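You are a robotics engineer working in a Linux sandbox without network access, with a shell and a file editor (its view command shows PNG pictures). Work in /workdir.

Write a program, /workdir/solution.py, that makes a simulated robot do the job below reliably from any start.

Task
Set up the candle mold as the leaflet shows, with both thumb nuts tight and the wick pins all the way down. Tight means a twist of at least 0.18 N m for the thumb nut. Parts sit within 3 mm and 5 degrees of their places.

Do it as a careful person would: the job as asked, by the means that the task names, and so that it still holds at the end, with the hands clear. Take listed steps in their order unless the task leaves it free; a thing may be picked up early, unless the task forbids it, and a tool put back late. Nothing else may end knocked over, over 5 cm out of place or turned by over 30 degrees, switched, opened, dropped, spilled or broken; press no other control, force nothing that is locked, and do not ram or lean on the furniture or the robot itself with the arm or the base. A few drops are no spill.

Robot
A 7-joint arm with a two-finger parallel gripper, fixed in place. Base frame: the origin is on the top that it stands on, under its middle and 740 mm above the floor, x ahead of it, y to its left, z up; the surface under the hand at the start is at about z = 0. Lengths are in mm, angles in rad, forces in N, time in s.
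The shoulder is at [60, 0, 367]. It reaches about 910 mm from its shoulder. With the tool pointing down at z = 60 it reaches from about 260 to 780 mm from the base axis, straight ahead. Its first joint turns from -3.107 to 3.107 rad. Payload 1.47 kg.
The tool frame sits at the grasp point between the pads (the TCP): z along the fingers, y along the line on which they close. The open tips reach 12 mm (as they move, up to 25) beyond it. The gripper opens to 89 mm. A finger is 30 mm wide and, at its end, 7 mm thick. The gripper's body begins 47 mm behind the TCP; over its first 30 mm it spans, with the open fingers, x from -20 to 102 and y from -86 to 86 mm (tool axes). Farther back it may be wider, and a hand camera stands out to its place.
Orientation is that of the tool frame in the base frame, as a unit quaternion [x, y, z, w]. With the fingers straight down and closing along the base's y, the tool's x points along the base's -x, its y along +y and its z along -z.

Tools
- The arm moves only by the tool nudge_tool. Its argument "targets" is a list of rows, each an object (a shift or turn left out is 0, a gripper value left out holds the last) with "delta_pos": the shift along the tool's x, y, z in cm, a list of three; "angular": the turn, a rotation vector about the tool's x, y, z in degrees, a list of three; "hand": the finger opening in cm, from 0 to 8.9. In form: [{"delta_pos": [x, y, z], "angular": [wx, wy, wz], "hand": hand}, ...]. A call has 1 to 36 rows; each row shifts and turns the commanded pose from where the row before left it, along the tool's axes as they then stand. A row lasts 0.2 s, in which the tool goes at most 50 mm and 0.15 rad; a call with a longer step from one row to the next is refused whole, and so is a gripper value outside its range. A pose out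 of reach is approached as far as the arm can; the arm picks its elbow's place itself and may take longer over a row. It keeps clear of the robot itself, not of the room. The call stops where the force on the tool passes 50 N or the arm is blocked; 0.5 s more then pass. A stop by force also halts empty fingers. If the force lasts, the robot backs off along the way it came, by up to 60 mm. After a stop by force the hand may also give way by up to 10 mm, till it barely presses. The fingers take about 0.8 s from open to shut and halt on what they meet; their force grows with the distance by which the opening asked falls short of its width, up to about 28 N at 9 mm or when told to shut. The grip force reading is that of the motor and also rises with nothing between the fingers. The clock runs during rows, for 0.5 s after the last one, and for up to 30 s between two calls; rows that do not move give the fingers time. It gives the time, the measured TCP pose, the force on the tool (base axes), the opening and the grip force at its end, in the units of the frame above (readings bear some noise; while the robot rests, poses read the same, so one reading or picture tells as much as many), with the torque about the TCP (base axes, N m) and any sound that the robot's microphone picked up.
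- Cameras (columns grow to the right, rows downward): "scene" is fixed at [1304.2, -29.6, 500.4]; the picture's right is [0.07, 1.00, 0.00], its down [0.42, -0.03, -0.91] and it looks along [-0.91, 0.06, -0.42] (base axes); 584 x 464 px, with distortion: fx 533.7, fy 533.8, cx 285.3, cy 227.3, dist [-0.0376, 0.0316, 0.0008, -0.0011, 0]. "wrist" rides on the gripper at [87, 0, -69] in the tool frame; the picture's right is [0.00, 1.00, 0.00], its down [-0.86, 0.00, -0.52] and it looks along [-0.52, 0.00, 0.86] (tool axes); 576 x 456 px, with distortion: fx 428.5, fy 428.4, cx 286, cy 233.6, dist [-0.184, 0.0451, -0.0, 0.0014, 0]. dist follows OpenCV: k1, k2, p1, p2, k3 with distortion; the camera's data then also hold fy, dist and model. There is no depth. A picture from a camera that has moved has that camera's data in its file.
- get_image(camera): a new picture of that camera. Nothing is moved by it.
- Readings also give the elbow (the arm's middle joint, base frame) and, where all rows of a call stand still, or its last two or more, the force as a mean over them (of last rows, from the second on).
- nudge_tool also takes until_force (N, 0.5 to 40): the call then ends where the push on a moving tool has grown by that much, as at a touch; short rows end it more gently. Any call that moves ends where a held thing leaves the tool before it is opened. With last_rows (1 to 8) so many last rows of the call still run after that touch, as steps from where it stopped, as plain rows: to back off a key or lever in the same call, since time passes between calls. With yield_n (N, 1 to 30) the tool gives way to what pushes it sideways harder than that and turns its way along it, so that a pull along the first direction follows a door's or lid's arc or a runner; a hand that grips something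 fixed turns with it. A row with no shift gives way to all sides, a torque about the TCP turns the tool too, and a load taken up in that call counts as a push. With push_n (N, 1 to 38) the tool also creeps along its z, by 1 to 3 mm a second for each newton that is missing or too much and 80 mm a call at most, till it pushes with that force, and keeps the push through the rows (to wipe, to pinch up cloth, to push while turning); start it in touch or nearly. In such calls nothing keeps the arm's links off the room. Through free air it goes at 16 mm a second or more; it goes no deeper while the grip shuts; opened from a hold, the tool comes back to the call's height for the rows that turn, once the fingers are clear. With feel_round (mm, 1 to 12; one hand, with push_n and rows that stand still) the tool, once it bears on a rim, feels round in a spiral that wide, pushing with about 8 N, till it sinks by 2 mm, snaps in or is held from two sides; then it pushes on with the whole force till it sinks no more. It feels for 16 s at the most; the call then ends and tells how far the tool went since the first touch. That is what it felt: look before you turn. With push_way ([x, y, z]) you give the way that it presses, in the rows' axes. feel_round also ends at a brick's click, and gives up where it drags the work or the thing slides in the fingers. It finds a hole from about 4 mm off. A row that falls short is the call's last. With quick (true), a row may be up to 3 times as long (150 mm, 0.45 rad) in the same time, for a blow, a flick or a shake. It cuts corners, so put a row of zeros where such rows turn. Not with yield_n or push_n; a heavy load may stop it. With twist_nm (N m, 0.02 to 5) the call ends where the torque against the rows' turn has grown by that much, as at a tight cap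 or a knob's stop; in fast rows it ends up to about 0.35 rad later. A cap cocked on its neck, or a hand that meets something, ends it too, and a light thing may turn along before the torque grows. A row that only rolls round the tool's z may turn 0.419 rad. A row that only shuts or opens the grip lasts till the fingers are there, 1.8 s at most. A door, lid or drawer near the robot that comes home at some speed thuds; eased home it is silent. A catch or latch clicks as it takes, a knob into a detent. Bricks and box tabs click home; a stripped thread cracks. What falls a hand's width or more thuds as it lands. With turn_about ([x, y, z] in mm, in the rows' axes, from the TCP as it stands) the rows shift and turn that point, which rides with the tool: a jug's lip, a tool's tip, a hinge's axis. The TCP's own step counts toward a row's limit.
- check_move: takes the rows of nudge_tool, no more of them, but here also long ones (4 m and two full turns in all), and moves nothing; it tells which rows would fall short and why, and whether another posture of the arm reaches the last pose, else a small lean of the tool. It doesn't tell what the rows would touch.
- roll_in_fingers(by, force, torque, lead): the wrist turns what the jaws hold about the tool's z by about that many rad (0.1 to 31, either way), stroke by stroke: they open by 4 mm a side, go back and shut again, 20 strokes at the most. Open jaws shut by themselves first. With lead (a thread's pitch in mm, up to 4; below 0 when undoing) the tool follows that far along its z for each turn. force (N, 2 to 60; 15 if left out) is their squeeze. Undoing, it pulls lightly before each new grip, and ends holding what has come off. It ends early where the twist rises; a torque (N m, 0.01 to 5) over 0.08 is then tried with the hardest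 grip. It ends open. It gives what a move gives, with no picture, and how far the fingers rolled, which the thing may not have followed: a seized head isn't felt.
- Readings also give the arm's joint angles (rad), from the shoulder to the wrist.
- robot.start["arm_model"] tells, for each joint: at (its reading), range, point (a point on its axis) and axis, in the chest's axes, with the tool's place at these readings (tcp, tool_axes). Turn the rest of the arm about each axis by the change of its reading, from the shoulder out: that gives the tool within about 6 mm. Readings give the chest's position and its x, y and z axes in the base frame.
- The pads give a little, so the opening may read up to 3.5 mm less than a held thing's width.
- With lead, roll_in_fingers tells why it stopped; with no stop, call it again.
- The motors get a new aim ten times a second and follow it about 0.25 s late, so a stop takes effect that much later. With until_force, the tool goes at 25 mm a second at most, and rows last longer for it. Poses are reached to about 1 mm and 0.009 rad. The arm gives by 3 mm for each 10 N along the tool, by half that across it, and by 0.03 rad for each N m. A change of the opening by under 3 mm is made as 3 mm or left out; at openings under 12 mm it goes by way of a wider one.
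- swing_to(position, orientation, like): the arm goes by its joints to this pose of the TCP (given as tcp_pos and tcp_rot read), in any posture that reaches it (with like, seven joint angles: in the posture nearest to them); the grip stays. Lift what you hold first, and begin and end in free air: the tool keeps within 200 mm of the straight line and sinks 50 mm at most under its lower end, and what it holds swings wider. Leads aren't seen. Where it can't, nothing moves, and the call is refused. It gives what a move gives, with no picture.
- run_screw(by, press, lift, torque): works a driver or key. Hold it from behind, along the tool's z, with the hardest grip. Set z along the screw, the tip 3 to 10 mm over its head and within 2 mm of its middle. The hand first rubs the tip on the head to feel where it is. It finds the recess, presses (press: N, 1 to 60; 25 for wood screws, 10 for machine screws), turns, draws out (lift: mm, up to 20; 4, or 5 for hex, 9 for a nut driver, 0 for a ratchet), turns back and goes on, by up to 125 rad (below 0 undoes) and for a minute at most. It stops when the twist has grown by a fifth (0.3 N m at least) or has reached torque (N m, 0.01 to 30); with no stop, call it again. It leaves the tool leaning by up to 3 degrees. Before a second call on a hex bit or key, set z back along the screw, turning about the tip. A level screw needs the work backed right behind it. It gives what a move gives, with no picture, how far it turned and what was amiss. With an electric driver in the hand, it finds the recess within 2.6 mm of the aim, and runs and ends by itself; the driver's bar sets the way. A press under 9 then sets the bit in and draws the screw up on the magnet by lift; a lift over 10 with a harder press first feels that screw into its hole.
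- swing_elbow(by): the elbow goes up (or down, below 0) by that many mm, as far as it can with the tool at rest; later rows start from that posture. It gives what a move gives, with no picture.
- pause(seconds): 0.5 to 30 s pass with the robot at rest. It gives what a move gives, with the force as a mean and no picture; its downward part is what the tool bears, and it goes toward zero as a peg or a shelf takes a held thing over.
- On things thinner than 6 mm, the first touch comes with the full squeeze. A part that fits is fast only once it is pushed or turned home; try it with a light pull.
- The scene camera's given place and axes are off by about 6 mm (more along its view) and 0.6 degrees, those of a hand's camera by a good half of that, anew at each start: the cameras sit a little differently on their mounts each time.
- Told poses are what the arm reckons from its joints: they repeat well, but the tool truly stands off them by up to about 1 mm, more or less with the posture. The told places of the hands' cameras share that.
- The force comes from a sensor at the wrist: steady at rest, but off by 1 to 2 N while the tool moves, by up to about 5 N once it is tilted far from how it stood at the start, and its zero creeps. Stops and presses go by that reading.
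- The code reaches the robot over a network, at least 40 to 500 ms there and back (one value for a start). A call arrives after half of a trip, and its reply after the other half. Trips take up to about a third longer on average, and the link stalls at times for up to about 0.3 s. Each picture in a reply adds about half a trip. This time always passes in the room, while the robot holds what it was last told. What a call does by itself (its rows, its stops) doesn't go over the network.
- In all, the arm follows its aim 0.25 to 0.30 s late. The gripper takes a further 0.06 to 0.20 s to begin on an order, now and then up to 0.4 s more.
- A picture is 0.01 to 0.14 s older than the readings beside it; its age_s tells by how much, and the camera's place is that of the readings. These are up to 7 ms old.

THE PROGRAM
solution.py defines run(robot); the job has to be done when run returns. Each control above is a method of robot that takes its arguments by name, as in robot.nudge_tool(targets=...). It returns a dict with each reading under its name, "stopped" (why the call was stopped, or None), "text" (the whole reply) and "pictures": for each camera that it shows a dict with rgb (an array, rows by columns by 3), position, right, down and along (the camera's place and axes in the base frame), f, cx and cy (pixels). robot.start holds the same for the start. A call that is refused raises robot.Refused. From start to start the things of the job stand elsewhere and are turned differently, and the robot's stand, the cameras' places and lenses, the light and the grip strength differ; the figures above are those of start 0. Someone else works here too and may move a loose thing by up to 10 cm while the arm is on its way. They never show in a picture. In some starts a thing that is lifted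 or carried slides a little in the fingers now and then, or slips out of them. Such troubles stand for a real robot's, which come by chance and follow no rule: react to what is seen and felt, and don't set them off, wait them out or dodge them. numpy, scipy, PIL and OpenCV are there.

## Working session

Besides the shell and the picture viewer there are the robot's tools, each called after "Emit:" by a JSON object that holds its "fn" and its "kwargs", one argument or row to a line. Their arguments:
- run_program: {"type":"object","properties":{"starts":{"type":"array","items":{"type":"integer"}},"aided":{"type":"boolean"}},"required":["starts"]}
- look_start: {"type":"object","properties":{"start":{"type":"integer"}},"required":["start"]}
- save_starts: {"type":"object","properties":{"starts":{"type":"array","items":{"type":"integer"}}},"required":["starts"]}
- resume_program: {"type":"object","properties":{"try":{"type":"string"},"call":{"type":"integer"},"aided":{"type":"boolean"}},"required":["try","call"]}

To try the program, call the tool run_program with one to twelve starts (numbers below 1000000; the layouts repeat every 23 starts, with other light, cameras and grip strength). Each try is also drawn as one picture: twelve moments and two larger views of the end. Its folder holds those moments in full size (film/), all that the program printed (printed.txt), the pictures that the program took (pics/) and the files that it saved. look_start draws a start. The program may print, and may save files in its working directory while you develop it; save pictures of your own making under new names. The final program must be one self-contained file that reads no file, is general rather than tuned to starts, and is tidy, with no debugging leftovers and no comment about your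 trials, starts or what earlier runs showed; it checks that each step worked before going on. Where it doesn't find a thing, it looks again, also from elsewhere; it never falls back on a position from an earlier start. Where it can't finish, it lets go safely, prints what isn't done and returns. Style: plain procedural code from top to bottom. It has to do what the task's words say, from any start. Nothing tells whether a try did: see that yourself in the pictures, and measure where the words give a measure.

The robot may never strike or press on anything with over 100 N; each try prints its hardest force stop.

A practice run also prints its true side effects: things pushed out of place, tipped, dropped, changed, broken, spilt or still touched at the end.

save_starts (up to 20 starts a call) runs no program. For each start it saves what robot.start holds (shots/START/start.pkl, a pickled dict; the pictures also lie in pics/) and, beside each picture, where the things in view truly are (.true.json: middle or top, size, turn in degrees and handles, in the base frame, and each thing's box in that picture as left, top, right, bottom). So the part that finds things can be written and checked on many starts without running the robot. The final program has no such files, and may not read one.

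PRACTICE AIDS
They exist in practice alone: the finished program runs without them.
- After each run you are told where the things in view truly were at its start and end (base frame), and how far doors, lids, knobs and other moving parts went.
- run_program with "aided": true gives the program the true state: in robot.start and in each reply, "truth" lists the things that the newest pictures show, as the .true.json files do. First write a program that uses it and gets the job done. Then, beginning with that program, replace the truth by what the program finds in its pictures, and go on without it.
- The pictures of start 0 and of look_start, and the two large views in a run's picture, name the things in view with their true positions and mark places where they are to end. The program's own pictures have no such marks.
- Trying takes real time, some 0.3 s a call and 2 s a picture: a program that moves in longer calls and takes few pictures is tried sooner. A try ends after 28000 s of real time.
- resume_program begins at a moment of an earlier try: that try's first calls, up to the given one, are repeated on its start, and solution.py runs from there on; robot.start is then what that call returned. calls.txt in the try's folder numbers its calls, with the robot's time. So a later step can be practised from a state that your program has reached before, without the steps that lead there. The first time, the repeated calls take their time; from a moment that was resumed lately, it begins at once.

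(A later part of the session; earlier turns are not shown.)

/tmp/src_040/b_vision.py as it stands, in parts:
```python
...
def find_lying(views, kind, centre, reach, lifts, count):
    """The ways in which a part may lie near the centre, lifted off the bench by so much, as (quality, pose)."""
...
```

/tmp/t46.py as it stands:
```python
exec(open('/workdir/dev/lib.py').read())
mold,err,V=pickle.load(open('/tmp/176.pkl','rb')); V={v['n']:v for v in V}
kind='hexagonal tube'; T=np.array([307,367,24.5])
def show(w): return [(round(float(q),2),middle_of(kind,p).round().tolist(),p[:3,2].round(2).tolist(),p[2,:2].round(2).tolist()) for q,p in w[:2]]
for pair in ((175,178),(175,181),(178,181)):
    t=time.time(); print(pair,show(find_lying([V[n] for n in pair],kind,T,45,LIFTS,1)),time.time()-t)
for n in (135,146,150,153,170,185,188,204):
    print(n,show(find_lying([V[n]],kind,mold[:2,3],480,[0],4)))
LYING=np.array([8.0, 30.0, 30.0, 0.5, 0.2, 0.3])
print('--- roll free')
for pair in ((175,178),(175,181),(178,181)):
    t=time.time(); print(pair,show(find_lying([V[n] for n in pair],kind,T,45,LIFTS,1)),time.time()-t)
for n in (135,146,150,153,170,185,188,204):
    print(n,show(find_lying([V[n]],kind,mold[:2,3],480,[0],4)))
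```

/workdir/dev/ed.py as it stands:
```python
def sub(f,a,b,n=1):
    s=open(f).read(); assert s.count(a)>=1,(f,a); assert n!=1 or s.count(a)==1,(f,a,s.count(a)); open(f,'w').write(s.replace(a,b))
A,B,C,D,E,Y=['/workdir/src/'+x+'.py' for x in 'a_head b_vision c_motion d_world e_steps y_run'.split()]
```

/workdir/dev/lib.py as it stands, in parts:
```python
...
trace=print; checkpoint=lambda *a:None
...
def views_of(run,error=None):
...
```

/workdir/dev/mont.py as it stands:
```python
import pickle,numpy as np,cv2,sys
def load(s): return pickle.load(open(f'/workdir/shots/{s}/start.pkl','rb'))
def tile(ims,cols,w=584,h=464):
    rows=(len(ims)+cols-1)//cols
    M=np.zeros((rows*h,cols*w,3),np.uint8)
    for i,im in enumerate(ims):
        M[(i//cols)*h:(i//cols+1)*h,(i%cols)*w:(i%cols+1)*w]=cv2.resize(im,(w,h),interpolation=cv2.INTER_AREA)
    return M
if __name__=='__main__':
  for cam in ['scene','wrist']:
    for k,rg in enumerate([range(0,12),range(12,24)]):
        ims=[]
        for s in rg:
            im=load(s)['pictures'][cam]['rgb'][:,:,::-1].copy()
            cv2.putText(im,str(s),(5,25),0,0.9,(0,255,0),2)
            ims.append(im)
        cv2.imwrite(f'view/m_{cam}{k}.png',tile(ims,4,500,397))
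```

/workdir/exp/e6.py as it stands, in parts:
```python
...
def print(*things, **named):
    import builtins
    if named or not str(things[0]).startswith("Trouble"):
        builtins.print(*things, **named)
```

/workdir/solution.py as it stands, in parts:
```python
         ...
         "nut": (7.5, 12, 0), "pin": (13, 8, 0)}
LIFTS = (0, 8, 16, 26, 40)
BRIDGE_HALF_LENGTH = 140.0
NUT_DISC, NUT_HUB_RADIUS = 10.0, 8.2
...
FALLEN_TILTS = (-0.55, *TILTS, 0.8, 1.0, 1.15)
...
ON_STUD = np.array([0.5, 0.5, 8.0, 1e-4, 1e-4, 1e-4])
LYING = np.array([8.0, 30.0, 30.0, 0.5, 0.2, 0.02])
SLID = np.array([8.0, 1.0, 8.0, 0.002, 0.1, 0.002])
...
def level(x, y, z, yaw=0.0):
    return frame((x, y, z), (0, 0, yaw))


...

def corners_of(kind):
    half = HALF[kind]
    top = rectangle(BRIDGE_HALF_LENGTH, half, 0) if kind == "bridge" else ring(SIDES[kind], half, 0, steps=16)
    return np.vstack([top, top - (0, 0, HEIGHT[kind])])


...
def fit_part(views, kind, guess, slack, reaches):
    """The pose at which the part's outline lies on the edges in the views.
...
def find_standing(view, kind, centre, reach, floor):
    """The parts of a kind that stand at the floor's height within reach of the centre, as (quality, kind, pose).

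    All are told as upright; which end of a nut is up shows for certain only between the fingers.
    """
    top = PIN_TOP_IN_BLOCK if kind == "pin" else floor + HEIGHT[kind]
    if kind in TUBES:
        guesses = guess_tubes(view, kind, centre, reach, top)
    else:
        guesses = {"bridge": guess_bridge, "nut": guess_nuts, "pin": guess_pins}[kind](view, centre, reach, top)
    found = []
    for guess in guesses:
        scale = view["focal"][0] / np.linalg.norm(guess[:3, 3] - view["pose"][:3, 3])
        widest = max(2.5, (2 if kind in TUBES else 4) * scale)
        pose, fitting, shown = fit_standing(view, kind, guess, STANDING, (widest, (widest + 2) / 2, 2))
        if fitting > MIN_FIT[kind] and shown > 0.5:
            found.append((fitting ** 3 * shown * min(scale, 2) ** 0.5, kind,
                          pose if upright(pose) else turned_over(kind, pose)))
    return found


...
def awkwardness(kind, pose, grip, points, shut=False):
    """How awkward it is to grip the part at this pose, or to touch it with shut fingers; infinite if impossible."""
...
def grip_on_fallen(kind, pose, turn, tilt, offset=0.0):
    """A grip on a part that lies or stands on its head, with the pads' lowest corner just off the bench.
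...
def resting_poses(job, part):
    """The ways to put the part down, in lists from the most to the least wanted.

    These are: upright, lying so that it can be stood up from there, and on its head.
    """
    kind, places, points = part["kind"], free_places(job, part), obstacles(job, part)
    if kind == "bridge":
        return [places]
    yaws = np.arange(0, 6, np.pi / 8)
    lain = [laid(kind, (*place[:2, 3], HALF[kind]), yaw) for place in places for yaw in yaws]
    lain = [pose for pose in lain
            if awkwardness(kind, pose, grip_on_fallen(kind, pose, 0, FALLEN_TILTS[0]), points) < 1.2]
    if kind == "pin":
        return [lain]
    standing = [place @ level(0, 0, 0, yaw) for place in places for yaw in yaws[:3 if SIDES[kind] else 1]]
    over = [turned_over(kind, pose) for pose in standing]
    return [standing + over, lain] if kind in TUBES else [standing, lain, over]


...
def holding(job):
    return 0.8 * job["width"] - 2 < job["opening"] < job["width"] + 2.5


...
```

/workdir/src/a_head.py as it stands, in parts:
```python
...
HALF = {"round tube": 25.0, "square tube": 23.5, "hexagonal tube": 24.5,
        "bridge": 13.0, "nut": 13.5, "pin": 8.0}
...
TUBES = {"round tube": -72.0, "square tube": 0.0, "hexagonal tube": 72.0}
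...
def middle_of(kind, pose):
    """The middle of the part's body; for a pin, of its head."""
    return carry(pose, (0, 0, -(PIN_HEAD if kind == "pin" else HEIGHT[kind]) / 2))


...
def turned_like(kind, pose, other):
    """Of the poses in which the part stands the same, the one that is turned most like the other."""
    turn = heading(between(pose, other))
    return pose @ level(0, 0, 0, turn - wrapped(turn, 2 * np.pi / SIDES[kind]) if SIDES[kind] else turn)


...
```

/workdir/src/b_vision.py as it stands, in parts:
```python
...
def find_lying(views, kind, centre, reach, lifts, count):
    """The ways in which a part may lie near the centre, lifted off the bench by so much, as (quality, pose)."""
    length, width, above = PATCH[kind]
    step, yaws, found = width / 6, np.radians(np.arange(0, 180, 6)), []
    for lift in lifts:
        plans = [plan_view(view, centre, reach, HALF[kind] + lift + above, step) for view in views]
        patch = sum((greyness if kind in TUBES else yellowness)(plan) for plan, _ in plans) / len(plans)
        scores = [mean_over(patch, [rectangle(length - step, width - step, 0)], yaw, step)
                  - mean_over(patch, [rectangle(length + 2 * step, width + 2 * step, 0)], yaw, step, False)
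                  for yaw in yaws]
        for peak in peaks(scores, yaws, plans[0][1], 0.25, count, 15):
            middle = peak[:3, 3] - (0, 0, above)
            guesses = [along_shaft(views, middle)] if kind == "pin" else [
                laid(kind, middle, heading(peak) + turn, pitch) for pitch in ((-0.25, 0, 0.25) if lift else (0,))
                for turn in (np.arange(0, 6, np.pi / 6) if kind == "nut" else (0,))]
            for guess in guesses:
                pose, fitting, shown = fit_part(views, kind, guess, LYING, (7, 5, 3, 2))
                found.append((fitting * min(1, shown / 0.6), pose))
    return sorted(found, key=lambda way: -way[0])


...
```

```bash
cd /workdir && cp solution.py fallback_final_040.py && cat > /tmp/p9.py <<'EOF'
exec(open('/workdir/dev/ed.py').read())
sub(A,'''LIFTS = (0, 8, 16, 26, 40)
''','''# A part that rests on something else lies higher, and a tube with flats may then be rolled about its axis.
LIFTS = (0, 8, 16, 26, 40)
ROLLS = {"square tube": (0, 0.52, -0.52), "hexagonal tube": (0, 0.52, -0.52)}
''')
sub(A,'''LYING = np.array([8.0, 30.0, 30.0, 0.5, 0.2, 0.02])''','''LYING = np.array([8.0, 30.0, 30.0, 0.5, 0.2, 0.2])''')
sub(A,'''def corners_of(kind):''','''def rolled(kind, pose):
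    """The ways in which a part that lies like this may be rolled about its axis."""
    return [pose @ level(0, 0, 0, roll) for roll in ROLLS.get(kind, (0,))]


def corners_of(kind):''')
sub(B,'''            for guess in guesses:
                pose, fitting, shown = fit_part(views, kind, guess, LYING, (7, 5, 3, 2))
''','''            for guess in [way for guess in guesses for way in rolled(kind, guess)]:
                pose, fitting, shown = fit_part(views, kind, guess, LYING, (7, 5, 3, 2))
''')
sub(D,'''    lain = [pose for pose in lain
            if awkwardness(kind, pose, grip_on_fallen(kind, pose, 0, FALLEN_TILTS[0]), points) < 1.2]
''','''    lain = [way for pose in lain
            if awkwardness(kind, pose, grip_on_fallen(kind, pose, 0, FALLEN_TILTS[0]), points) < 1.2
            for way in rolled(kind, pose)]
''')
sub(E,'''    return 0.8 * job["width"] - 2 < job["opening"] < job["width"] + 2.5''','''    return 0.7 * job["width"] - 1.5 < job["opening"] < job["width"] + 2.5''')
EOF
python3 /tmp/p9.py; sed -i 's/^LYING=.*//; /^print(.--- roll free/,$d' /tmp/t46.py; python3 /tmp/t46.py; cat exp/e7.py; grep -l "close look" runs/*/trace.txt | tr '\n' ' '
```

```text
(175, 178) [(0.35, [318.0, 371.0, 26.0], [-0.2, 0.97, 0.12], [-0.52, 0.85]), (0.35, [318.0, 371.0, 26.0], [-0.2, 0.97, 0.12], [-0.99, -0.03])] 2.7042393684387207
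(175, 181) [(0.31, [316.0, 369.0, 22.0], [-0.2, 0.97, 0.13], [-0.83, 0.55]), (0.28, [315.0, 368.0, 23.0], [-0.18, 0.96, 0.19], [-0.79, 0.58])] 2.794525146484375
(178, 181) [(0.38, [314.0, 370.0, 23.0], [-0.2, 0.97, 0.13], [-0.79, 0.6]), (0.38, [317.0, 371.0, 26.0], [-0.2, 0.97, 0.13], [-0.99, -0.02])] 2.6291160583496094
135 [(0.33, [224.0, 403.0, 29.0], [-0.02, 0.99, -0.13], [-0.89, 0.44]), (0.31, [267.0, 545.0, -14.0], [-0.01, 1.0, 0.07], [-0.47, 0.88])]
146 [(0.68, [476.0, 352.0, 8.0], [-0.13, 0.99, 0.0], [-1.0, -0.01]), (0.57, [124.0, 372.0, 37.0], [0.95, 0.26, -0.15], [-0.98, 0.09])]
150 [(0.9, [306.0, 367.0, 35.0], [-0.2, 0.97, 0.11], [-0.47, 0.87]), (0.9, [306.0, 367.0, 34.0], [-0.2, 0.97, 0.11], [-0.99, 0.03])]
153 [(0.6, [318.0, 372.0, 24.0], [-0.14, 0.97, 0.19], [-0.6, 0.78]), (0.59, [116.0, 287.0, 23.0], [0.94, -0.02, -0.34], [-0.45, 0.82])]
170 [(0.53, [233.0, 402.0, 35.0], [-0.02, 1.0, -0.07], [-0.94, 0.34]), (0.38, [134.0, 500.0, 26.0], [0.79, 0.57, -0.23], [-0.93, 0.28])]
185 [(0.55, [183.0, 358.0, 54.0], [0.77, 0.61, -0.19], [-0.48, 0.85]), (0.53, [168.0, 346.0, 36.0], [0.77, 0.61, -0.18], [-0.98, 0.02])]
188 [(0.43, [321.0, 549.0, 25.0], [-0.53, 0.85, 0.02], [-1.0, 0.02]), (0.4, [325.0, 544.0, 29.0], [-0.54, 0.84, -0.01], [-0.52, 0.85])]
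204 [(0.95, [307.0, 367.0, 34.0], [-0.21, 0.97, 0.1], [-0.99, -0.01]), (0.94, [307.0, 367.0, 34.0], [-0.21, 0.97, 0.1], [-0.5, 0.86])]


def _experiment(job, name):
    robot = job["robot"]
    note(job, robot.start)
    job["aim"] = job["tool"]
    trace("start", job["reply"]["joint angles"])
    set_opening(job, 45)
    trace(succeeds(job, move, [job["aim"] @ level(0, 0, 0, -2.0)]), job["reply"]["text"])
    for by in (100,):
        try:
            reply = note(job, robot.swing_elbow(by=by))
            trace("elbow", reply["text"])
        except robot.Refused as refusal:
            trace("refused", refusal)
    job["aim"] = job["tool"]
    trace(succeeds(job, move, [raised(job["aim"], 40)]), job["reply"]["joint angles"])
    for part in job["parts"][4:6]:
        for roll in (-1.5, -2.4):
            pose = part["pose"]
            grasp = hand_pose(pose[:3, 3] + (0, 0, 10.5 if part is job["parts"][4] else 13), bearing(pose[:3, 3]) - roll)
            travel(job, raised(grasp, 22), opening=NUT_OPENING)
            feel_way(job, -22, 5)
            trace("before", job["reply"]["joint angles"], job["reply"]["time_s"])
            for by in (3, 1) if part is job["parts"][4] else (9.4, 3):
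                reply = note(job, robot.roll_in_fingers(by=by, torque=TWIST, lead=PITCH))
                trace("rolled", reply["fingers rolled"], reply["strokes"], reply["stopped"], reply["joint angles"], reply["time_s"])
            job["aim"] = job["tool"]
            set_opening(job, NUT_OPENING)
runs/021_start0/trace.txt runs/021_start1/trace.txt runs/021_start13/trace.txt runs/021_start14/trace.txt runs/021_start16/trace.txt runs/021_start3/trace.txt runs/021_start5/trace.txt runs/021_start8/trace.txt runs/023_start100/trace.txt runs/024_start10/trace.txt runs/024_start3/trace.txt runs/024_start5/trace.txt runs/024_start6/trace.txt runs/025_start1/trace.txt runs/025_start12/trace.txt runs/025_start14/trace.txt runs/025_start17/trace.txt runs/025_start19/trace.txt runs/025_start2/trace.txt runs/025_start22/trace.txt runs/025_start7/trace.txt runs/026_start105/trace.txt runs/026_start108/trace.txt runs/029_start118/trace.txt runs/029_start123/trace.txt runs/030_start0/trace.txt runs/030_start12/trace.txt runs/030_start21/trace.txt runs/030_start3/trace.txt runs/030_start6/trace.txt runs/030_start8/trace.txt runs/031_start132/trace.txt runs/031_start134/trace.txt runs/034_start151/trace.txt runs/035_start161/trace.txt 
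```

```bash
cd /workdir && grep -H "close look.*tube" runs/*/trace.txt | cut -c1-150
```

```text
runs/021_start0/trace.txt:[65]   close look round tube [ 368.95 -135.39   25.  ] 0.00
runs/021_start0/trace.txt:[68]   close look round tube [ 368.95 -135.39   25.  ] 0.77 [ 368.52 -135.3    25.69] [ 0.04  1.   -0.01]
runs/021_start1/trace.txt:[64]   close look round tube [780.32 235.4   25.  ] 0.00
runs/021_start1/trace.txt:[67]   close look round tube [780.32 235.4   25.  ] 0.84 [780.45 235.55  25.11] [0.93 0.36 0.  ]
runs/021_start1/trace.txt:[87]   close look round tube [491.42 249.47  25.  ] 0.00
runs/021_start1/trace.txt:[90]   close look round tube [491.42 249.47  25.  ] 0.96 [488.19 260.79  25.39] [ 0.92  0.39 -0.01]
runs/021_start1/trace.txt:[233]   close look hexagonal tube [540.1   -2.27  24.5 ] 0.00
runs/021_start1/trace.txt:[236]   close look hexagonal tube [540.1   -2.27  24.5 ] 0.95 [539.19  -2.87  25.3 ] [-0.91  0.42  0.01]
runs/021_start1/trace.txt:[256]   close look hexagonal tube [597.53   2.    24.5 ] 0.00
runs/021_start1/trace.txt:[259]   close look hexagonal tube [597.53   2.    24.5 ] 0.89 [598.43   3.46  25.01] [ 1.    0.   -0.01]
runs/021_start1/trace.txt:[279]   close look hexagonal tube [597.53   2.    24.5 ] 0.00
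runs/021_start1/trace.txt:[282]   close look hexagonal tube [597.53   2.    24.5 ] 0.90 [597.82   2.7   25.66] [ 1.  0. -0.]
runs/021_start1/trace.txt:[302]   close look hexagonal tube [597.53   2.    24.5 ] 0.00
runs/021_start1/trace.txt:[305]   close look hexagonal tube [597.53   2.    24.5 ] 0.90 [597.56   2.15  25.42] [ 1.  0. -0.]
runs/021_start1/trace.txt:[325]   close look hexagonal tube [597.53   2.    24.5 ] 0.00
runs/021_start1/trace.txt:[328]   close look hexagonal tube [597.53   2.    24.5 ] 0.88 [598.56   2.75  25.49] [ 1.    0.01 -0.01]
runs/021_start1/trace.txt:[348]   close look hexagonal tube [597.53   2.    24.5 ] 0.00
runs/021_start1/trace.txt:[351]   close look hexagonal tube [597.53   2.    24.5 ] 0.89 [597.96   3.12  25.02] [ 1.  0. -0.]
runs/021_start1/trace.txt:[371]   close look hexagonal tube [597.53   2.    24.5 ] 0.00
runs/021_start1/trace.txt:[374]   close look hexagonal tube [597.53   2.    24.5 ] 0.89 [598.32   2.67  25.07] [ 1.  0. -0.]
runs/021_start1/trace.txt:[394]   close look hexagonal tube [597.53   2.    24.5 ] 0.00
runs/021_start1/trace.txt:[397]   close look hexagonal tube [597.53   2.    24.5 ] 0.90 [597.62   2.78  25.05] [ 1.    0.   -0.01]
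runs/021_start1/trace.txt:[417]   close look hexagonal tube [597.53   2.    24.5 ] 0.00
runs/021_start1/trace.txt:[420]   close look hexagonal tube [597.53   2.    24.5 ] 0.90 [598.38   2.79  25.24] [ 1. -0. -0.]
runs/021_start1/trace.txt:[440]   close look hexagonal tube [597.53   2.    24.5 ] 0.00
runs/021_start1/trace.txt:[443]   close look hexagonal tube [597.53   2.    24.5 ] 0.88 [598.07   3.12  25.74] [ 1.    0.   -0.01]
runs/021_start1/trace.txt:[463]   close look hexagonal tube [597.53   2.    24.5 ] 0.00
runs/021_start1/trace.txt:[466]   close look hexagonal tube [597.53   2.    24.5 ] 0.92 [598.18   2.31  25.04] [ 1.    0.01 -0.  ]
runs/021_start1/trace.txt:[486]   close look hexagonal tube [597.53   2.    24.5 ] 0.00
runs/021_start1/trace.txt:[489]   close look hexagonal tube [597.53   2.    24.5 ] 0.90 [598.44   2.7   24.93] [ 1.  0. -0.]
runs/021_start1/trace.txt:[510]   close look hexagonal tube [597.53   2.    24.5 ] 0.00
runs/021_start1/trace.txt:[513]   close look hexagonal tube [597.53   2.    24.5 ] 0.88 [598.05   2.73  25.39] [ 1. -0. -0.]
runs/021_start1/trace.txt:[533]   close look hexagonal tube [597.53   2.    24.5 ] 0.00
runs/021_start1/trace.txt:[536]   close look hexagonal tube [597.53   2.    24.5 ] 0.89 [598.47   2.99  25.46] [ 1.    0.   -0.01]
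runs/021_start1/trace.txt:[556]   close look hexagonal tube [597.53   2.    24.5 ] 0.00
runs/021_start1/trace.txt:[559]   close look hexagonal tube [597.53   2.    24.5 ] 0.90 [598.81   3.14  25.16] [ 1.    0.   -0.01]
runs/021_start1/trace.txt:[579]   close look hexagonal tube [597.53   2.    24.5 ] 0.00
runs/021_start1/trace.txt:[582]   close look hexagonal tube [597.53   2.    24.5 ] 0.89 [597.79   2.43  24.78] [ 1.   -0.   -0.01]
runs/021_start1/trace.txt:[602]   close look hexagonal tube [597.53   2.    24.5 ] 0.00
runs/021_start1/trace.txt:[605]   close look hexagonal tube [597.53   2.    24.5 ] 0.88 [598.25   3.05  25.27] [ 1.    0.   -0.01]
runs/021_start1/trace.txt:[625]   close look hexagonal tube [597.53   2.    24.5 ] 0.00
runs/021_start1/trace.txt:[628]   close look hexagonal tube [597.53   2.    24.5 ] 0.89 [598.07   2.43  25.48] [ 1.    0.   -0.01]
runs/021_start1/trace.txt:[648]   close look hexagonal tube [597.53   2.    24.5 ] 0.00
runs/021_start1/trace.txt:[651]   close look hexagonal tube [597.53   2.    24.5 ] 0.88 [598.31   2.6   25.34] [ 1.   -0.   -0.01]
runs/021_start1/trace.txt:[671]   close look hexagonal tube [597.53   2.    24.5 ] 0.00
runs/021_start1/trace.txt:[674]   close look hexagonal tube [597.53   2.    24.5 ] 0.89 [598.79   2.72  25.21] [ 1.   -0.   -0.01]
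runs/021_start1/trace.txt:[694]   close look hexagonal tube [597.53   2.    24.5 ] 0.00
runs/021_start1/trace.txt:[697]   close look hexagonal tube [597.53   2.    24.5 ] 0.88 [598.69   2.93  25.52] [ 1.  0. -0.]
runs/021_start1/trace.txt:[717]   close look hexagonal tube [597.53   2.    24.5 ] 0.00
runs/021_start1/trace.txt:[720]   close look hexagonal tube [597.53   2.    24.5 ] 0.90 [598.31   2.69  25.32] [ 1.  0. -0.]
runs/021_start1/trace.txt:[740]   close look hexagonal tube [597.53   2.    24.5 ] 0.00
runs/021_start1/trace.txt:[743]   close look hexagonal tube [597.53   2.    24.5 ] 0.89 [597.87   2.52  25.49] [ 1.   -0.   -0.01]
runs/021_start1/trace.txt:[763]   close look hexagonal tube [597.53   2.    24.5 ] 0.00
runs/021_start1/trace.txt:[766]   close look hexagonal tube [597.53   2.    24.5 ] 0.89 [598.37   2.68  25.51] [ 1.    0.   -0.01]
runs/021_start14/trace.txt:[285]   close look hexagonal tube [584.05 -73.67  24.5 ] 0.00
runs/021_start14/trace.txt:[288]   close look hexagonal tube [584.05 -73.67  24.5 ] 0.87 [583.61 -73.    25.87] [-0.63  0.77 -0.  ]
runs/021_start14/trace.txt:[371]   close look hexagonal tube [584.16 -74.01  24.5 ] 0.00
runs/021_start14/trace.txt:[374]   close look hexagonal tube [584.16 -74.01  24.5 ] 0.87 [583.72 -72.85  26.33] [-0.63  0.77 -0.01]
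runs/021_start14/trace.txt:[487]   close look hexagonal tube [584.29 -73.88  24.5 ] 0.00
runs/021_start14/trace.txt:[490]   close look hexagonal tube [584.29 -73.88  24.5 ] 0.87 [583.8  -72.79  25.8 ] [-0.63  0.77 -0.  ]
runs/021_start16/trace.txt:[109]   close look hexagonal tube [369.32 539.    24.5 ] 0.00
runs/021_start16/trace.txt:[112]   close look hexagonal tube [369.32 539.    24.5 ] 0.93 [369.24 539.6   25.55] [0.96 0.27 0.01]
runs/021_start16/trace.txt:[132]   close look hexagonal tube [ 98.13 574.11  24.5 ] 0.00
runs/021_start16/trace.txt:[135]   close look hexagonal tube [ 98.13 574.11  24.5 ] 0.84 [ 98.63 574.69  24.66] [ 0.  1. -0.]
runs/021_start16/trace.txt:[166]   close look hexagonal tube [ 94.31 571.27  24.5 ] 0.00
runs/021_start16/trace.txt:[169]   close look hexagonal tube [ 94.31 571.27  24.5 ] 0.80 [ 94.34 570.91  24.84] [ 0.1   0.99 -0.01]
runs/021_start3/trace.txt:[137]   close look hexagonal tube [134.26 733.04  24.5 ] 0.00
runs/021_start3/trace.txt:[140]   close look hexagonal tube [134.26 733.04  24.5 ] 0.82 [134.43 732.94  25.31] [-0.58  0.81 -0.  ]
runs/021_start5/trace.txt:[65]   close look round tube [371.24 405.49  25.  ] 0.00
runs/021_start5/trace.txt:[68]   close look round tube [371.24 405.49  25.  ] 0.88 [370.53 406.36  25.6 ] [-0.4   0.92  0.  ]
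runs/021_start5/trace.txt:[89]   close look round tube [371.34 405.53  25.  ] 0.00
runs/021_start5/trace.txt:[92]   close look round tube [371.34 405.53  25.  ] 0.89 [370.4  406.42  25.46] [-0.4   0.92  0.  ]
runs/021_start5/trace.txt:[113]   close look round tube [370.78 406.03  25.  ] 0.00
runs/021_start5/trace.txt:[116]   close look round tube [370.78 406.03  25.  ] 0.42 [372.3  407.44  26.05] [-0.32  0.95  0.01]
runs/021_start5/trace.txt:[119]   close look round tube [370.78 406.03  25.  ] 0.93 [370.6  406.32  25.92] [-0.4   0.92  0.01]
runs/021_start8/trace.txt:[65]   close look round tube [233.75 750.37  25.  ] 0.00
runs/021_start8/trace.txt:[68]   close look round tube [233.75 750.37  25.  ] 0.85 [233.95 750.15  25.98] [-0.37  0.93  0.  ]
runs/021_start8/trace.txt:[167]   close look hexagonal tube [306.69 805.66  24.5 ] 0.00
runs/021_start8/trace.txt:[170]   close look hexagonal tube [306.69 805.66  24.5 ] 0.20 [282.71 763.92  43.54] [0.11 0.97 0.22]
runs/021_start8/trace.txt:[173]   close look hexagonal tube [306.69 805.66  24.5 ] 0.82 [307.43 804.13  26.42] [0.28 0.96 0.02]
runs/021_start8/trace.txt:[194]   close look hexagonal tube [307.12 805.67  24.5 ] 0.00
runs/021_start8/trace.txt:[197]   close look hexagonal tube [307.12 805.67  24.5 ] 0.16 [299.01 762.01  31.76] [ 0.1   0.95 -0.3 ]
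runs/021_start8/trace.txt:[200]   close look hexagonal tube [307.12 805.67  24.5 ] 0.80 [307.41 804.54  26.09] [0.28 0.96 0.02]
runs/021_start8/trace.txt:[221]   close look hexagonal tube [307.02 805.8   24.5 ] 0.00
runs/021_start8/trace.txt:[224]   close look hexagonal tube [307.02 805.8   24.5 ] 0.17 [300.15 772.01  29.12] [ 0.16  0.98 -0.11]
runs/021_start8/trace.txt:[227]   close look hexagonal tube [307.02 805.8   24.5 ] 0.78 [307.08 804.48  25.11] [0.27 0.96 0.01]
runs/024_start10/trace.txt:[85]   close look 1 square tube [292.17 107.32  23.5 ] 0.00
runs/024_start10/trace.txt:[88]   close look 2 square tube [292.17 107.32  23.5 ] 0.69 [291.43 106.11  22.35] [ 0.25  0.97 -0.  ]
runs/025_start1/trace.txt:[86]   close look 1 square tube [611.09  12.86  23.5 ] 0.00
runs/025_start1/trace.txt:[89]   close look 2 square tube [611.09  12.86  23.5 ] 0.97 [611.4   12.86  24.01] [-0.82  0.57 -0.01]
runs/025_start1/trace.txt:[109]   close look 1 square tube [615.44  19.95  23.5 ] 0.00
runs/025_start1/trace.txt:[112]   close look 2 square tube [615.44  19.95  23.5 ] 0.71 [616.43  19.85  24.84] [ 0.93  0.38 -0.02]
runs/025_start1/trace.txt:[187]   close look 1 hexagonal tube [531.69 349.66  24.5 ] 0.00
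runs/025_start1/trace.txt:[190]   close look 2 hexagonal tube [531.69 349.66  24.5 ] 0.71 [532.68 349.34  25.68] [-0.1   0.99  0.02]
runs/025_start12/trace.txt:[83]   close look 1 square tube [366.13 625.99  23.5 ] 0.00
runs/025_start12/trace.txt:[86]   close look 2 square tube [366.13 625.99  23.5 ] 0.89 [365.92 625.7   24.44] [0.4  0.92 0.  ]
runs/025_start12/trace.txt:[120]   close look 1 square tube [398.58 541.12  23.5 ] 0.00
runs/025_start12/trace.txt:[123]   close look 2 square tube [398.58 541.12  23.5 ] 0.87 [398.95 544.09  24.45] [ 0.39  0.92 -0.01]
runs/025_start12/trace.txt:[143]   close look 1 square tube [422.87 374.29  23.5 ] 0.00
runs/025_start12/trace.txt:[146]   close look 2 square tube [422.87 374.29  23.5 ] 0.85 [424.25 374.8   24.29] [ 0.39  0.92 -0.  ]
runs/025_start12/trace.txt:[195]   close look 1 square tube [463.26 509.2   23.5 ] 0.00
runs/025_start12/trace.txt:[198]   close look 2 square tube [463.26 509.2   23.5 ] 0.87 [463.79 509.19  25.  ] [-0.63  0.78 -0.01]
runs/025_start12/trace.txt:[284]   close look 1 hexagonal tube [175.13 502.73  24.5 ] 0.00
runs/025_start12/trace.txt:[287]   close look 2 hexagonal tube [175.13 502.73  24.5 ] 0.84 [176.41 502.39  25.08] [-0.06  1.   -0.  ]
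runs/025_start12/trace.txt:[314]   close look 1 hexagonal tube [175.42 502.13  24.5 ] 0.00
runs/025_start12/trace.txt:[317]   close look 2 hexagonal tube [175.42 502.13  24.5 ] 0.86 [176.31 501.76  24.98] [-0.06  1.   -0.  ]
runs/025_start14/trace.txt:[139]   close look 1 square tube [ 398.56 -126.13   23.5 ] 0.00
runs/025_start14/trace.txt:[142]   close look 2 square tube [ 398.56 -126.13   23.5 ] 0.85 [ 398.64 -126.     23.83] [ 0.99  0.15 -0.01]
runs/025_start14/trace.txt:[217]   close look 1 hexagonal tube [  41.22 -316.03   24.5 ] 0.00
runs/025_start14/trace.txt:[220]   close look 2 hexagonal tube [  41.22 -316.03   24.5 ] 0.28 [   1.66 -282.61   31.51] [0.71 0.7  0.01]
runs/025_start14/trace.txt:[223]   close look 3 hexagonal tube [  41.22 -316.03   24.5 ] 0.25 [   8.43 -285.17   35.32] [ 0.73  0.66 -0.16]
runs/025_start14/trace.txt:[245]   close look 1 hexagonal tube [614.58  -5.24  24.5 ] 0.00
runs/025_start14/trace.txt:[248]   close look 2 hexagonal tube [614.58  -5.24  24.5 ] 0.84 [614.92  -4.74  24.85] [-0.7   0.72 -0.  ]
runs/025_start14/trace.txt:[268]   close look 1 hexagonal tube [ 280.9  -249.21   24.5 ] 0.00
runs/025_start14/trace.txt:[271]   close look 2 hexagonal tube [ 280.9  -249.21   24.5 ] 0.81 [ 279.26 -249.32   25.07] [ 0.7   0.71 -0.01]
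runs/025_start17/trace.txt:[87]   close look 1 square tube [486.4  488.88  23.5 ] 0.00
runs/025_start17/trace.txt:[90]   close look 2 square tube [486.4  488.88  23.5 ] 0.87 [486.55 489.32  23.94] [0.97 0.24 0.01]
runs/025_start17/trace.txt:[110]   close look 1 square tube [650.48  21.4   23.5 ] 0.00
runs/025_start17/trace.txt:[113]   close look 2 square tube [650.48  21.4   23.5 ] 0.71 [650.98  20.05  24.26] [ 0.  1. -0.]
runs/025_start19/trace.txt:[65]   close look 1 round tube [248.04 365.98  25.  ] 0.00
runs/025_start19/trace.txt:[68]   close look 2 round tube [248.04 365.98  25.  ] 0.48 [248.48 367.54  25.93] [-0.94  0.35 -0.01]
runs/025_start19/trace.txt:[71]   close look 3 round tube [248.04 365.98  25.  ] 0.93 [247.8  366.31  25.93] [-0.92  0.4  -0.01]
runs/025_start19/trace.txt:[91]   close look 1 round tube [625.25  23.03  25.  ] 0.00
runs/025_start19/trace.txt:[94]   close look 2 round tube [625.25  23.03  25.  ] 0.84 [617.76  23.67  25.83] [-0.    1.   -0.01]
runs/025_start19/trace.txt:[223]   close look 1 hexagonal tube [568.88  -2.51  24.5 ] 0.00
runs/025_start19/trace.txt:[226]   close look 2 hexagonal tube [568.88  -2.51  24.5 ] 0.86 [564.96  -7.41  25.12] [ 0.66  0.75 -0.  ]
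runs/025_start2/trace.txt:[175]   close look 1 hexagonal tube [506.18 -44.17  24.5 ] 0.00
runs/025_start2/trace.txt:[178]   close look 2 hexagonal tube [506.18 -44.17  24.5 ] 0.85 [506.55 -43.5   25.24] [-0.99  0.16  0.01]
runs/025_start22/trace.txt:[113]   close look 1 square tube [127.88 255.    23.5 ] 0.00
runs/025_start22/trace.txt:[116]   close look 2 square tube [127.88 255.    23.5 ] 0.89 [129.91 258.08  24.07] [-0.09  1.   -0.01]
runs/025_start22/trace.txt:[191]   close look 1 hexagonal tube [676.74 403.99  24.5 ] 0.00
runs/025_start22/trace.txt:[194]   close look 2 hexagonal tube [676.74 403.99  24.5 ] 0.81 [676.99 404.25  25.  ] [-0.5   0.87 -0.  ]
runs/025_start22/trace.txt:[214]   close look 1 hexagonal tube [650.46  -1.77  24.5 ] 0.00
runs/025_start22/trace.txt:[217]   close look 2 hexagonal tube [650.46  -1.77  24.5 ] 0.77 [646.69  -1.01  25.28] [-0.    1.   -0.01]
runs/025_start22/trace.txt:[248]   close look 1 hexagonal tube [514.64 255.44  24.5 ] 0.00
runs/025_start22/trace.txt:[251]   close look 2 hexagonal tube [514.64 255.44  24.5 ] 0.34 [517.64 248.63  33.06] [-1.   -0.    0.01]
runs/025_start22/trace.txt:[254]   close look 3 hexagonal tube [514.64 255.44  24.5 ] 0.28 [512.46 267.16  28.06] [1.   0.01 0.01]
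runs/025_start22/trace.txt:[276]   close look 1 hexagonal tube [531.24 -92.32  24.5 ] 0.00
runs/025_start22/trace.txt:[279]   close look 2 hexagonal tube [531.24 -92.32  24.5 ] 0.88 [531.7  -92.15  25.1 ] [ 0.87  0.49 -0.  ]
runs/025_start22/trace.txt:[310]   close look 1 hexagonal tube [616.33  71.98  24.5 ] 0.00
runs/025_start22/trace.txt:[313]   close look 2 hexagonal tube [616.33  71.98  24.5 ] 0.85 [615.99  73.22  25.05] [-0.54  0.84 -0.  ]
runs/025_start7/trace.txt:[82]   close look 1 round tube [367.69 775.82  25.  ] 0.00
runs/025_start7/trace.txt:[85]   close look 2 round tube [367.69 775.82  25.  ] 0.27 [353.94 755.85  47.86] [-0.91  0.24  0.34]
runs/025_start7/trace.txt:[88]   close look 3 round tube [367.69 775.82  25.  ] 0.93 [367.08 775.78  25.91] [ 0.92  0.39 -0.  ]
runs/025_start7/trace.txt:[109]   close look 1 round tube [367.4  775.99  25.  ] 0.00
runs/025_start7/trace.txt:[112]   close look 2 round tube [367.4  775.99  25.  ] 0.27 [354.31 755.06  47.08] [-0.91  0.26  0.31]
runs/025_start7/trace.txt:[115]   close look 3 round tube [367.4  775.99  25.  ] 0.93 [367.16 776.    25.14] [0.92 0.39 0.  ]
runs/025_start7/trace.txt:[136]   close look 1 round tube [367.51 775.84  25.  ] 0.00
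runs/025_start7/trace.txt:[139]   close look 2 round tube [367.51 775.84  25.  ] 0.24 [355.76 756.56  48.7 ] [-0.94  0.23  0.26]
runs/025_start7/trace.txt:[142]   close look 3 round tube [367.51 775.84  25.  ] 0.92 [367.02 775.9   25.98] [0.92 0.38 0.  ]
runs/026_start105/trace.txt:[61]   close look 1 round tube [109.63 342.22  25.  ] 0.00
runs/026_start105/trace.txt:[64]   close look 2 round tube [109.63 342.22  25.  ] 0.89 [111.12 342.1   25.91] [-0.53  0.85 -0.  ]
runs/029_start118/trace.txt:[83]   close look 1 square tube [202.85 362.18  23.5 ] 0.00
runs/029_start118/trace.txt:[86]   close look 2 square tube [202.85 362.18  23.5 ] 0.88 [203.57 362.07  24.13] [-0.21  0.98  0.01]
runs/029_start118/trace.txt:[106]   close look 1 square tube [172.41 525.83  23.5 ] 0.00
runs/029_start118/trace.txt:[109]   close look 2 square tube [172.41 525.83  23.5 ] 0.75 [172.2  527.85  24.71] [-0.71  0.71  0.01]
runs/029_start123/trace.txt:[161]   close look 1 hexagonal tube [320.91 543.75  24.5 ] 0.00
runs/029_start123/trace.txt:[164]   close look 2 hexagonal tube [320.91 543.75  24.5 ] 0.84 [319.34 543.41  32.58] [ 0.95  0.16 -0.28]
runs/029_start123/trace.txt:[184]   close look 1 hexagonal tube [123.62 525.43  24.5 ] 0.00
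runs/029_start123/trace.txt:[187]   close look 2 hexagonal tube [123.62 525.43  24.5 ] 0.89 [123.67 527.29  25.13] [-0.  1. -0.]
runs/031_start132/trace.txt:[105]   close look 1 -1.20 hexagonal tube [361.25 437.59  24.5 ] 0.62
runs/031_start132/trace.txt:[108]   close look 2 1.20 hexagonal tube [361.25 437.59  24.5 ] 0.92 [362.05 437.65  25.26] [ 0.65  0.76 -0.01]
runs/031_start132/trace.txt:[128]   close look 1 -1.20 hexagonal tube [399.6   22.22  24.5 ] 0.62
runs/031_start132/trace.txt:[131]   close look 2 1.20 hexagonal tube [399.6   22.22  24.5 ] 0.76 [400.54  22.5   25.36] [ 1. -0. -0.]
runs/031_start134/trace.txt:[61]   close look 1 -1.20 round tube [278.47 402.99  25.  ] 0.62
runs/031_start134/trace.txt:[64]   close look 2 1.20 round tube [278.47 402.99  25.  ] 0.80 [278.39 403.12  25.5 ] [-0.95  0.33 -0.01]
runs/034_start151/trace.txt:[105]   close look 1 1.20 hexagonal tube [238.47 478.89  24.5 ] 0.62
runs/034_start151/trace.txt:[108]   close look 2 0.00 hexagonal tube [238.47 478.89  24.5 ] 0.84 [238.81 479.02  25.07] [ 0.97  0.25 -0.01]
runs/034_start151/trace.txt:[130]   close look 1 -1.20 hexagonal tube [624.15 147.46  24.5 ] 0.62
runs/034_start151/trace.txt:[133]   close look 2 1.20 hexagonal tube [624.15 147.46  24.5 ] 0.76 [623.61 145.85  25.2 ] [-0.39  0.92 -0.01]
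runs/034_start151/trace.txt:[184]   close look 1 -1.20 hexagonal tube [625.48  94.71  24.5 ] 0.62
runs/034_start151/trace.txt:[187]   close look 2 1.20 hexagonal tube [625.48  94.71  24.5 ] 0.82 [624.86  95.68  25.28] [-0.63  0.78 -0.01]
```

```bash
cd /workdir && cat > /tmp/t48.py <<'EOF'
exec(open('/workdir/dev/lib.py').read())
import re
C=[]
for f in sorted(glob.glob('runs/02[4-9]*/trace.txt')+glob.glob('runs/03[0-5]*/trace.txt')):
    run=f[:-10]; V=None
    for m in re.finditer(r'\[(\d+)\]   close look ([23]) (?:\S+ )?(\w+ tube) \[(.*?)\]',open(f).read()):
        V=V or views_of(run)
        vs=[v for v in V if v['call']<int(m[1])][-2:]
        C.append((run[5:]+' '+m[1],m[3],np.array(m[4].split(),float),vs))
mold,err,V=pickle.load(open('/tmp/176.pkl','rb')); V={v['n']:v for v in V}
for pair in ((175,178),(175,181),(178,181),(250,253),(287,290),(287,293),(290,293)): C.append((f'176 {pair}','hexagonal tube',np.array([315,368,24.5]),[V[n] for n in pair]))
pickle.dump(C,open('/tmp/pairs.pkl','wb')); print(len(C))
EOF
python3 /tmp/t48.py; cat > /tmp/t49.py <<'EOF'
exec(open('/workdir/dev/lib.py').read())
import multiprocessing as mp
C=pickle.load(open('/tmp/pairs.pkl','rb')); orig=fit_part
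def one(i):
    global fit_part
    name,kind,mid,vs=C[i]; out=[]
    for reaches in ((7,5,3,2),(12,8,5,3,2),(18,12,7,4,2),(24,16,10,6,3,2)):
        fit_part=lambda v,k,g,s,r: orig(v,k,g,s,reaches)
        w=[x for x in find_lying(vs,kind,mid,45,LIFTS,1) if middle_of(kind,x[1])[2]>HALF[kind]-6]
        q,p=w[0] if w else (0,np.eye(4))
        out.append(f"{q:.2f} {np.linalg.norm((middle_of(kind,p)-mid)[:2]):3.0f} z{middle_of(kind,p)[2]:3.0f} r{np.arctan2(p[2,1],-p[2,0]):5.2f}")
    return f'{name:20s} {kind[:3]} '+' | '.join(out)
for l in mp.Pool(2).imap(one,range(len(C))): print(l,flush=True)
EOF
time python3 /tmp/t49.py
```

```text
53
024_start10 88       squ 0.68   1 z 22 r 0.01 | 0.70   1 z 22 r 0.01 | 0.69   1 z 22 r 0.01 | 0.68   1 z 22 r 0.01
025_start1 89        squ 0.97   0 z 24 r 0.01 | 0.97   0 z 24 r 0.01 | 0.97   0 z 24 r 0.01 | 0.97   0 z 24 r 0.01
025_start1 112       squ 0.70   1 z 25 r-0.01 | 0.74   1 z 25 r-0.00 | 0.70   1 z 25 r-0.01 | 0.66   1 z 25 r-0.01
025_start1 190       hex 0.71   1 z 26 r 0.53 | 0.71   1 z 26 r 0.53 | 0.72   1 z 26 r 1.58 | 0.71   1 z 26 r-0.52
025_start12 86       squ 0.88   0 z 24 r 0.00 | 0.89   0 z 24 r 0.00 | 0.89   0 z 24 r 0.00 | 0.89   0 z 24 r 0.00
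025_start12 123      squ 0.87   3 z 24 r 0.00 | 0.87   3 z 24 r 0.00 | 0.87   3 z 24 r 0.00 | 0.87   3 z 24 r 0.00
025_start12 146      squ 0.85   1 z 24 r 0.00 | 0.85   1 z 24 r 0.00 | 0.85   1 z 24 r 0.00 | 0.85   1 z 24 r 0.00
025_start12 198      squ 0.87   1 z 25 r-0.00 | 0.90   0 z 25 r 0.00 | 0.88   1 z 25 r-0.00 | 0.87   1 z 25 r-0.00
025_start12 287      hex 0.84   1 z 25 r 0.53 | 0.84   2 z 25 r 0.51 | 0.84   1 z 25 r 0.53 | 0.84   1 z 25 r 0.53
025_start12 317      hex 0.86   1 z 25 r 0.53 | 0.86   1 z 25 r 0.53 | 0.86   1 z 25 r 0.53 | 0.86   1 z 25 r 0.53
025_start14 142      squ 0.00 418 z-33 r 3.14 | 0.00 418 z-33 r 3.14 | 0.00 418 z-33 r 3.14 | 0.00 418 z-33 r 3.14
025_start14 220      hex 0.00 319 z-33 r 3.14 | 0.00 319 z-33 r 3.14 | 0.00 319 z-33 r 3.14 | 0.00 319 z-33 r 3.14
025_start14 223      hex 0.14  63 z 65 r 0.56 | 0.14  53 z 46 r 0.95 | 0.23  82 z 37 r 0.84 | 0.24  80 z 37 r 0.85
025_start14 248      hex 0.23  26 z 67 r 0.53 | 0.24  67 z 28 r-0.39 | 0.28  59 z 32 r 0.67 | 0.23  28 z 66 r-0.39
025_start14 271      hex 0.22  60 z 40 r 0.90 | 0.22  60 z 39 r-0.29 | 0.33  65 z 32 r 1.07 | 0.34  65 z 32 r 0.02
025_start17 90       squ 0.87   0 z 24 r 0.00 | 0.86   0 z 24 r 0.00 | 0.83   0 z 24 r 0.00 | 0.84   0 z 24 r 0.00
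025_start17 113      squ 0.71   1 z 24 r 0.00 | 0.70   1 z 24 r 0.00 | 0.70   1 z 24 r 0.00 | 0.60   4 z 22 r 0.15
025_start19 68       rou 0.53   1 z 26 r 0.09 | 0.89   0 z 26 r-0.14 | 0.89   0 z 26 r 0.06 | 0.89   0 z 26 r 0.02
025_start19 71       rou 0.41   4 z 25 r 0.19 | 0.96   1 z 26 r 0.13 | 0.96   1 z 26 r 0.29 | 0.97   1 z 26 r 0.14
025_start19 94       rou 0.84   8 z 26 r-0.34 | 0.85   8 z 26 r-0.20 | 0.84   8 z 26 r 0.12 | 0.84   8 z 26 r-0.14
025_start19 226      hex 0.86   6 z 25 r 0.52 | 0.86   6 z 25 r 0.52 | 0.85   6 z 25 r 0.52 | 0.85   6 z 25 r 0.52
025_start2 178       hex 0.85   1 z 25 r 0.53 | 0.87   1 z 25 r 0.53 | 0.84   1 z 25 r 0.53 | 0.84   1 z 25 r 0.53
025_start22 116      squ 0.89   4 z 24 r-0.00 | 0.89   4 z 24 r-0.00 | 0.89   4 z 24 r-0.00 | 0.89   4 z 24 r-0.00
025_start22 194      hex 0.81   0 z 25 r 0.52 | 0.81   0 z 25 r 0.52 | 0.81   0 z 25 r 0.52 | 0.81   0 z 25 r 0.52
025_start22 217      hex 0.77   4 z 25 r 0.52 | 0.76   4 z 25 r 0.52 | 0.76   4 z 25 r 0.53 | 0.75   4 z 25 r 0.52
025_start22 251      hex 0.33   7 z 33 r 0.57 | 0.32  13 z 39 r 0.33 | 0.34  12 z 45 r 0.36 | 0.32  10 z 35 r 0.56
025_start22 254      hex 0.34   9 z 31 r 1.10 | 0.31   9 z 29 r 1.09 | 0.31  19 z 41 r 0.72 | 0.38  18 z 31 r-0.01
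025_start22 279      hex 0.88   0 z 25 r 0.53 | 0.87   0 z 25 r 0.53 | 0.87   0 z 25 r 0.53 | 0.87   0 z 25 r 0.52
025_start22 313      hex 0.85   1 z 25 r 0.53 | 0.85   1 z 25 r-0.52 | 0.85   1 z 25 r 0.53 | 0.84   1 z 25 r 0.53
025_start7 85        rou 0.26  24 z 48 r 0.03 | 0.26  23 z 49 r 0.01 | 0.26  23 z 52 r-0.02 | 0.28  11 z 31 r-0.23
025_start7 88        rou 0.91   1 z 26 r 0.06 | 0.92   1 z 26 r 0.16 | 0.92   1 z 26 r 0.37 | 0.91   1 z 26 r 0.01
025_start7 112       rou 0.25  25 z 47 r 0.08 | 0.27  46 z 68 r 0.19 | 0.26  22 z 51 r-0.19 | 0.48   2 z 25 r-0.06
025_start7 115       rou 0.92   0 z 25 r 0.00 | 0.95   0 z 25 r 0.61 | 0.92   0 z 25 r 0.16 | 0.92   0 z 25 r 0.16
025_start7 139       rou 0.24  23 z 49 r 0.03 | 0.27  23 z 50 r 0.11 | 0.31  24 z 49 r-0.15 | 0.35   3 z 26 r 0.17
025_start7 142       rou 0.89   0 z 26 r-0.01 | 0.92   0 z 26 r 0.01 | 0.91   0 z 26 r-0.09 | 0.91   0 z 26 r 0.15
026_start105 64      rou 0.89   1 z 26 r 0.14 | 0.89   2 z 26 r 0.12 | 0.90   2 z 26 r-0.07 | 0.90   2 z 26 r-0.04
029_start118 86      squ 0.88   1 z 24 r 0.00 | 0.87   1 z 24 r 0.00 | 0.88   1 z 24 r 0.00 | 0.88   1 z 24 r 0.00
029_start118 109     squ 0.75   2 z 25 r 0.01 | 0.75   2 z 25 r 0.01 | 0.75   2 z 25 r 0.00 | 0.75   2 z 25 r 0.01
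029_start123 164     hex 0.84   2 z 33 r 0.52 | 0.84   2 z 33 r 0.52 | 0.84   2 z 33 r 0.52 | 0.84   2 z 33 r 0.52
029_start123 187     hex 0.90   2 z 25 r 1.57 | 0.89   2 z 25 r 1.57 | 0.89   2 z 25 r 1.57 | 0.89   2 z 25 r 1.57
031_start132 108     hex 0.92   1 z 25 r-0.53 | 0.92   1 z 25 r 0.52 | 0.92   1 z 25 r 0.52 | 0.92   1 z 25 r 0.52
031_start132 131     hex 0.78   1 z 25 r 1.57 | 0.82   1 z 25 r 0.53 | 0.82   1 z 25 r-0.52 | 0.77   1 z 25 r 0.53
031_start134 64      rou 0.82   0 z 26 r 0.01 | 0.81   0 z 26 r 0.07 | 0.82   0 z 26 r-0.14 | 0.81   0 z 26 r-0.08
034_start151 108     hex 0.84   0 z 25 r 0.53 | 0.82   0 z 25 r 0.53 | 0.82   0 z 25 r 0.53 | 0.82   0 z 25 r 0.53
034_start151 133     hex 0.76   2 z 25 r 0.53 | 0.76   2 z 25 r 1.57 | 0.77   2 z 25 r 0.53 | 0.76   2 z 25 r 0.53
034_start151 187     hex 0.82   1 z 25 r 0.52 | 0.82   1 z 25 r 0.52 | 0.82   1 z 25 r 1.57 | 0.82   1 z 25 r 1.57
176 (175, 178)       hex 0.27   4 z 27 r-0.03 | 0.90   8 z 32 r 1.08 | 0.90   8 z 32 r 1.08 | 0.90   8 z 32 r 1.08
176 (175, 181)       hex 0.33   3 z 24 r 0.75 | 0.92   9 z 33 r 1.08 | 0.92   9 z 33 r 1.08 | 0.92   9 z 33 r 1.08
176 (178, 181)       hex 0.40   3 z 21 r 0.56 | 0.47  12 z 39 r 0.32 | 0.65   8 z 33 r 0.04 | 0.96   9 z 32 r 1.08
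176 (250, 253)       hex 0.35   4 z 26 r 1.02 | 0.90   9 z 32 r 1.08 | 0.90   9 z 32 r 1.08 | 0.90   9 z 32 r 1.08
176 (287, 290)       hex 0.44   2 z 25 r 0.56 | 0.44   2 z 23 r 0.64 | 0.89   8 z 32 r 1.08 | 0.89   8 z 32 r 1.08
176 (287, 293)       hex 0.30   6 z 23 r 0.72 | 0.72   8 z 32 r 0.03 | 0.82   8 z 32 r 0.03 | 0.82   8 z 32 r 1.08
176 (290, 293)       hex 0.43   1 z 33 r 0.80 | 0.95   8 z 32 r 0.03 | 0.94   8 z 32 r 0.03 | 0.95   8 z 32 r 1.08
real	4m48.456s
user	9m24.124s
sys	0m1.859s
```

```bash
cd /workdir && grep -h "gripped fallen" runs/*/trace.txt | awk '{print $4}' | sort -n | uniq -c | tr '\n' ';'; cat > /tmp/p10.py <<'EOF'
exec(open('/workdir/dev/ed.py').read())
sub(B,'''            for guess in [way for guess in guesses for way in rolled(kind, guess)]:
                pose, fitting, shown = fit_part(views, kind, guess, LYING, (7, 5, 3, 2))
                found.append((fitting * min(1, shown / 0.6), pose))
''','''            for guess in guesses:
                for way in rolled(kind, guess):
                    pose, fitting, shown = fit_part(views, kind, way, LYING, reaches)
                    found.append((fitting * min(1, shown / 0.6), turned_like(kind, pose, guess)))
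''')
sub(B,'''    step, yaws, found = width / 6, np.radians(np.arange(0, 180, 6)), []
''','''    step, yaws, found = width / 6, np.radians(np.arange(0, 180, 6)), []
    reaches = (18, 12, 7, 4, 2) if kind in TUBES else (7, 5, 3, 2)
''')
EOF
python3 /tmp/p10.py; python3 /tmp/t46.py | cut -c1-220
```

```text
      1 3.80;      1 3.90;      6 4.00;      1 4.10;      5 15.50;     26 15.60;      2 15.80;      8 16.00;      1 16.10;      2 24.70;     13 24.80;      3 24.90;      5 25.00;      1 25.20;      2 25.30;      2 25.40;      1 26.70;      1 26.90;      3 46.70;      6 46.80;      1 46.90;      1 47.20;      3 49.60;      2 49.70;      2 49.90;      3 56.20;     28 56.30;      7 56.40;      3 56.50;      1 56.60;      1 65.10;      2 65.20;      1 65.30;      1 65.70;      1 66.00;(175, 178) [(0.9, [307.0, 367.0, 32.0], [-0.2, 0.97, 0.12], [-0.99, 0.03]), (0.9, [307.0, 367.0, 32.0], [-0.2, 0.97, 0.12], [-0.99, 0.03])] 3.6001667976379395
(175, 181) [(0.92, [306.0, 368.0, 33.0], [-0.2, 0.97, 0.11], [-0.99, 0.03]), (0.92, [306.0, 368.0, 33.0], [-0.2, 0.97, 0.11], [-0.99, 0.03])] 3.451448917388916
(178, 181) [(0.47, [308.0, 369.0, 35.0], [-0.11, 0.96, 0.24], [-0.97, 0.05]), (0.43, [309.0, 371.0, 37.0], [-0.06, 0.95, 0.3], [-0.95, 0.06])] 3.508000373840332
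135 [(0.5, [225.0, 398.0, 15.0], [-0.01, 1.0, -0.07], [-0.98, 0.2]), (0.49, [439.0, 483.0, 67.0], [-0.9, -0.06, -0.44], [-0.88, 0.17])]
146 [(0.68, [475.0, 358.0, 9.0], [-0.13, 0.96, 0.23], [-0.5, 0.83]), (0.68, [475.0, 358.0, 9.0], [-0.13, 0.96, 0.23], [-0.5, 0.83])]
150 [(0.91, [306.0, 367.0, 34.0], [-0.2, 0.97, 0.11], [-0.99, 0.03]), (0.9, [306.0, 367.0, 34.0], [-0.2, 0.97, 0.11], [-0.99, 0.03])]
153 [(0.92, [111.0, 286.0, 35.0], [0.7, -0.01, -0.72], [-0.7, -0.03]), (0.89, [113.0, 286.0, 37.0], [0.7, -0.01, -0.72], [-0.7, -0.03])]
170 [(0.58, [241.0, 411.0, 59.0], [0.0, 1.0, -0.02], [-0.94, 0.33]), (0.53, [239.0, 410.0, 53.0], [0.08, 0.98, 0.2], [-0.92, 0.33])]
185 [(0.62, [495.0, 372.0, 35.0], [-0.16, 0.96, -0.22], [-0.96, 0.17]), (0.55, [498.0, 372.0, 28.0], [-0.15, 0.97, -0.19], [-0.8, 0.57])]
188 [(0.71, [461.0, 557.0, 48.0], [-0.15, 0.99, -0.09], [-0.97, 0.24]), (0.54, [246.0, 380.0, 27.0], [0.12, 0.98, 0.13], [-0.72, 0.68])]
204 [(0.94, [307.0, 367.0, 34.0], [-0.21, 0.97, 0.1], [-0.5, 0.86]), (0.94, [307.0, 367.0, 34.0], [-0.21, 0.97, 0.1], [-0.99, -0.01])]
```

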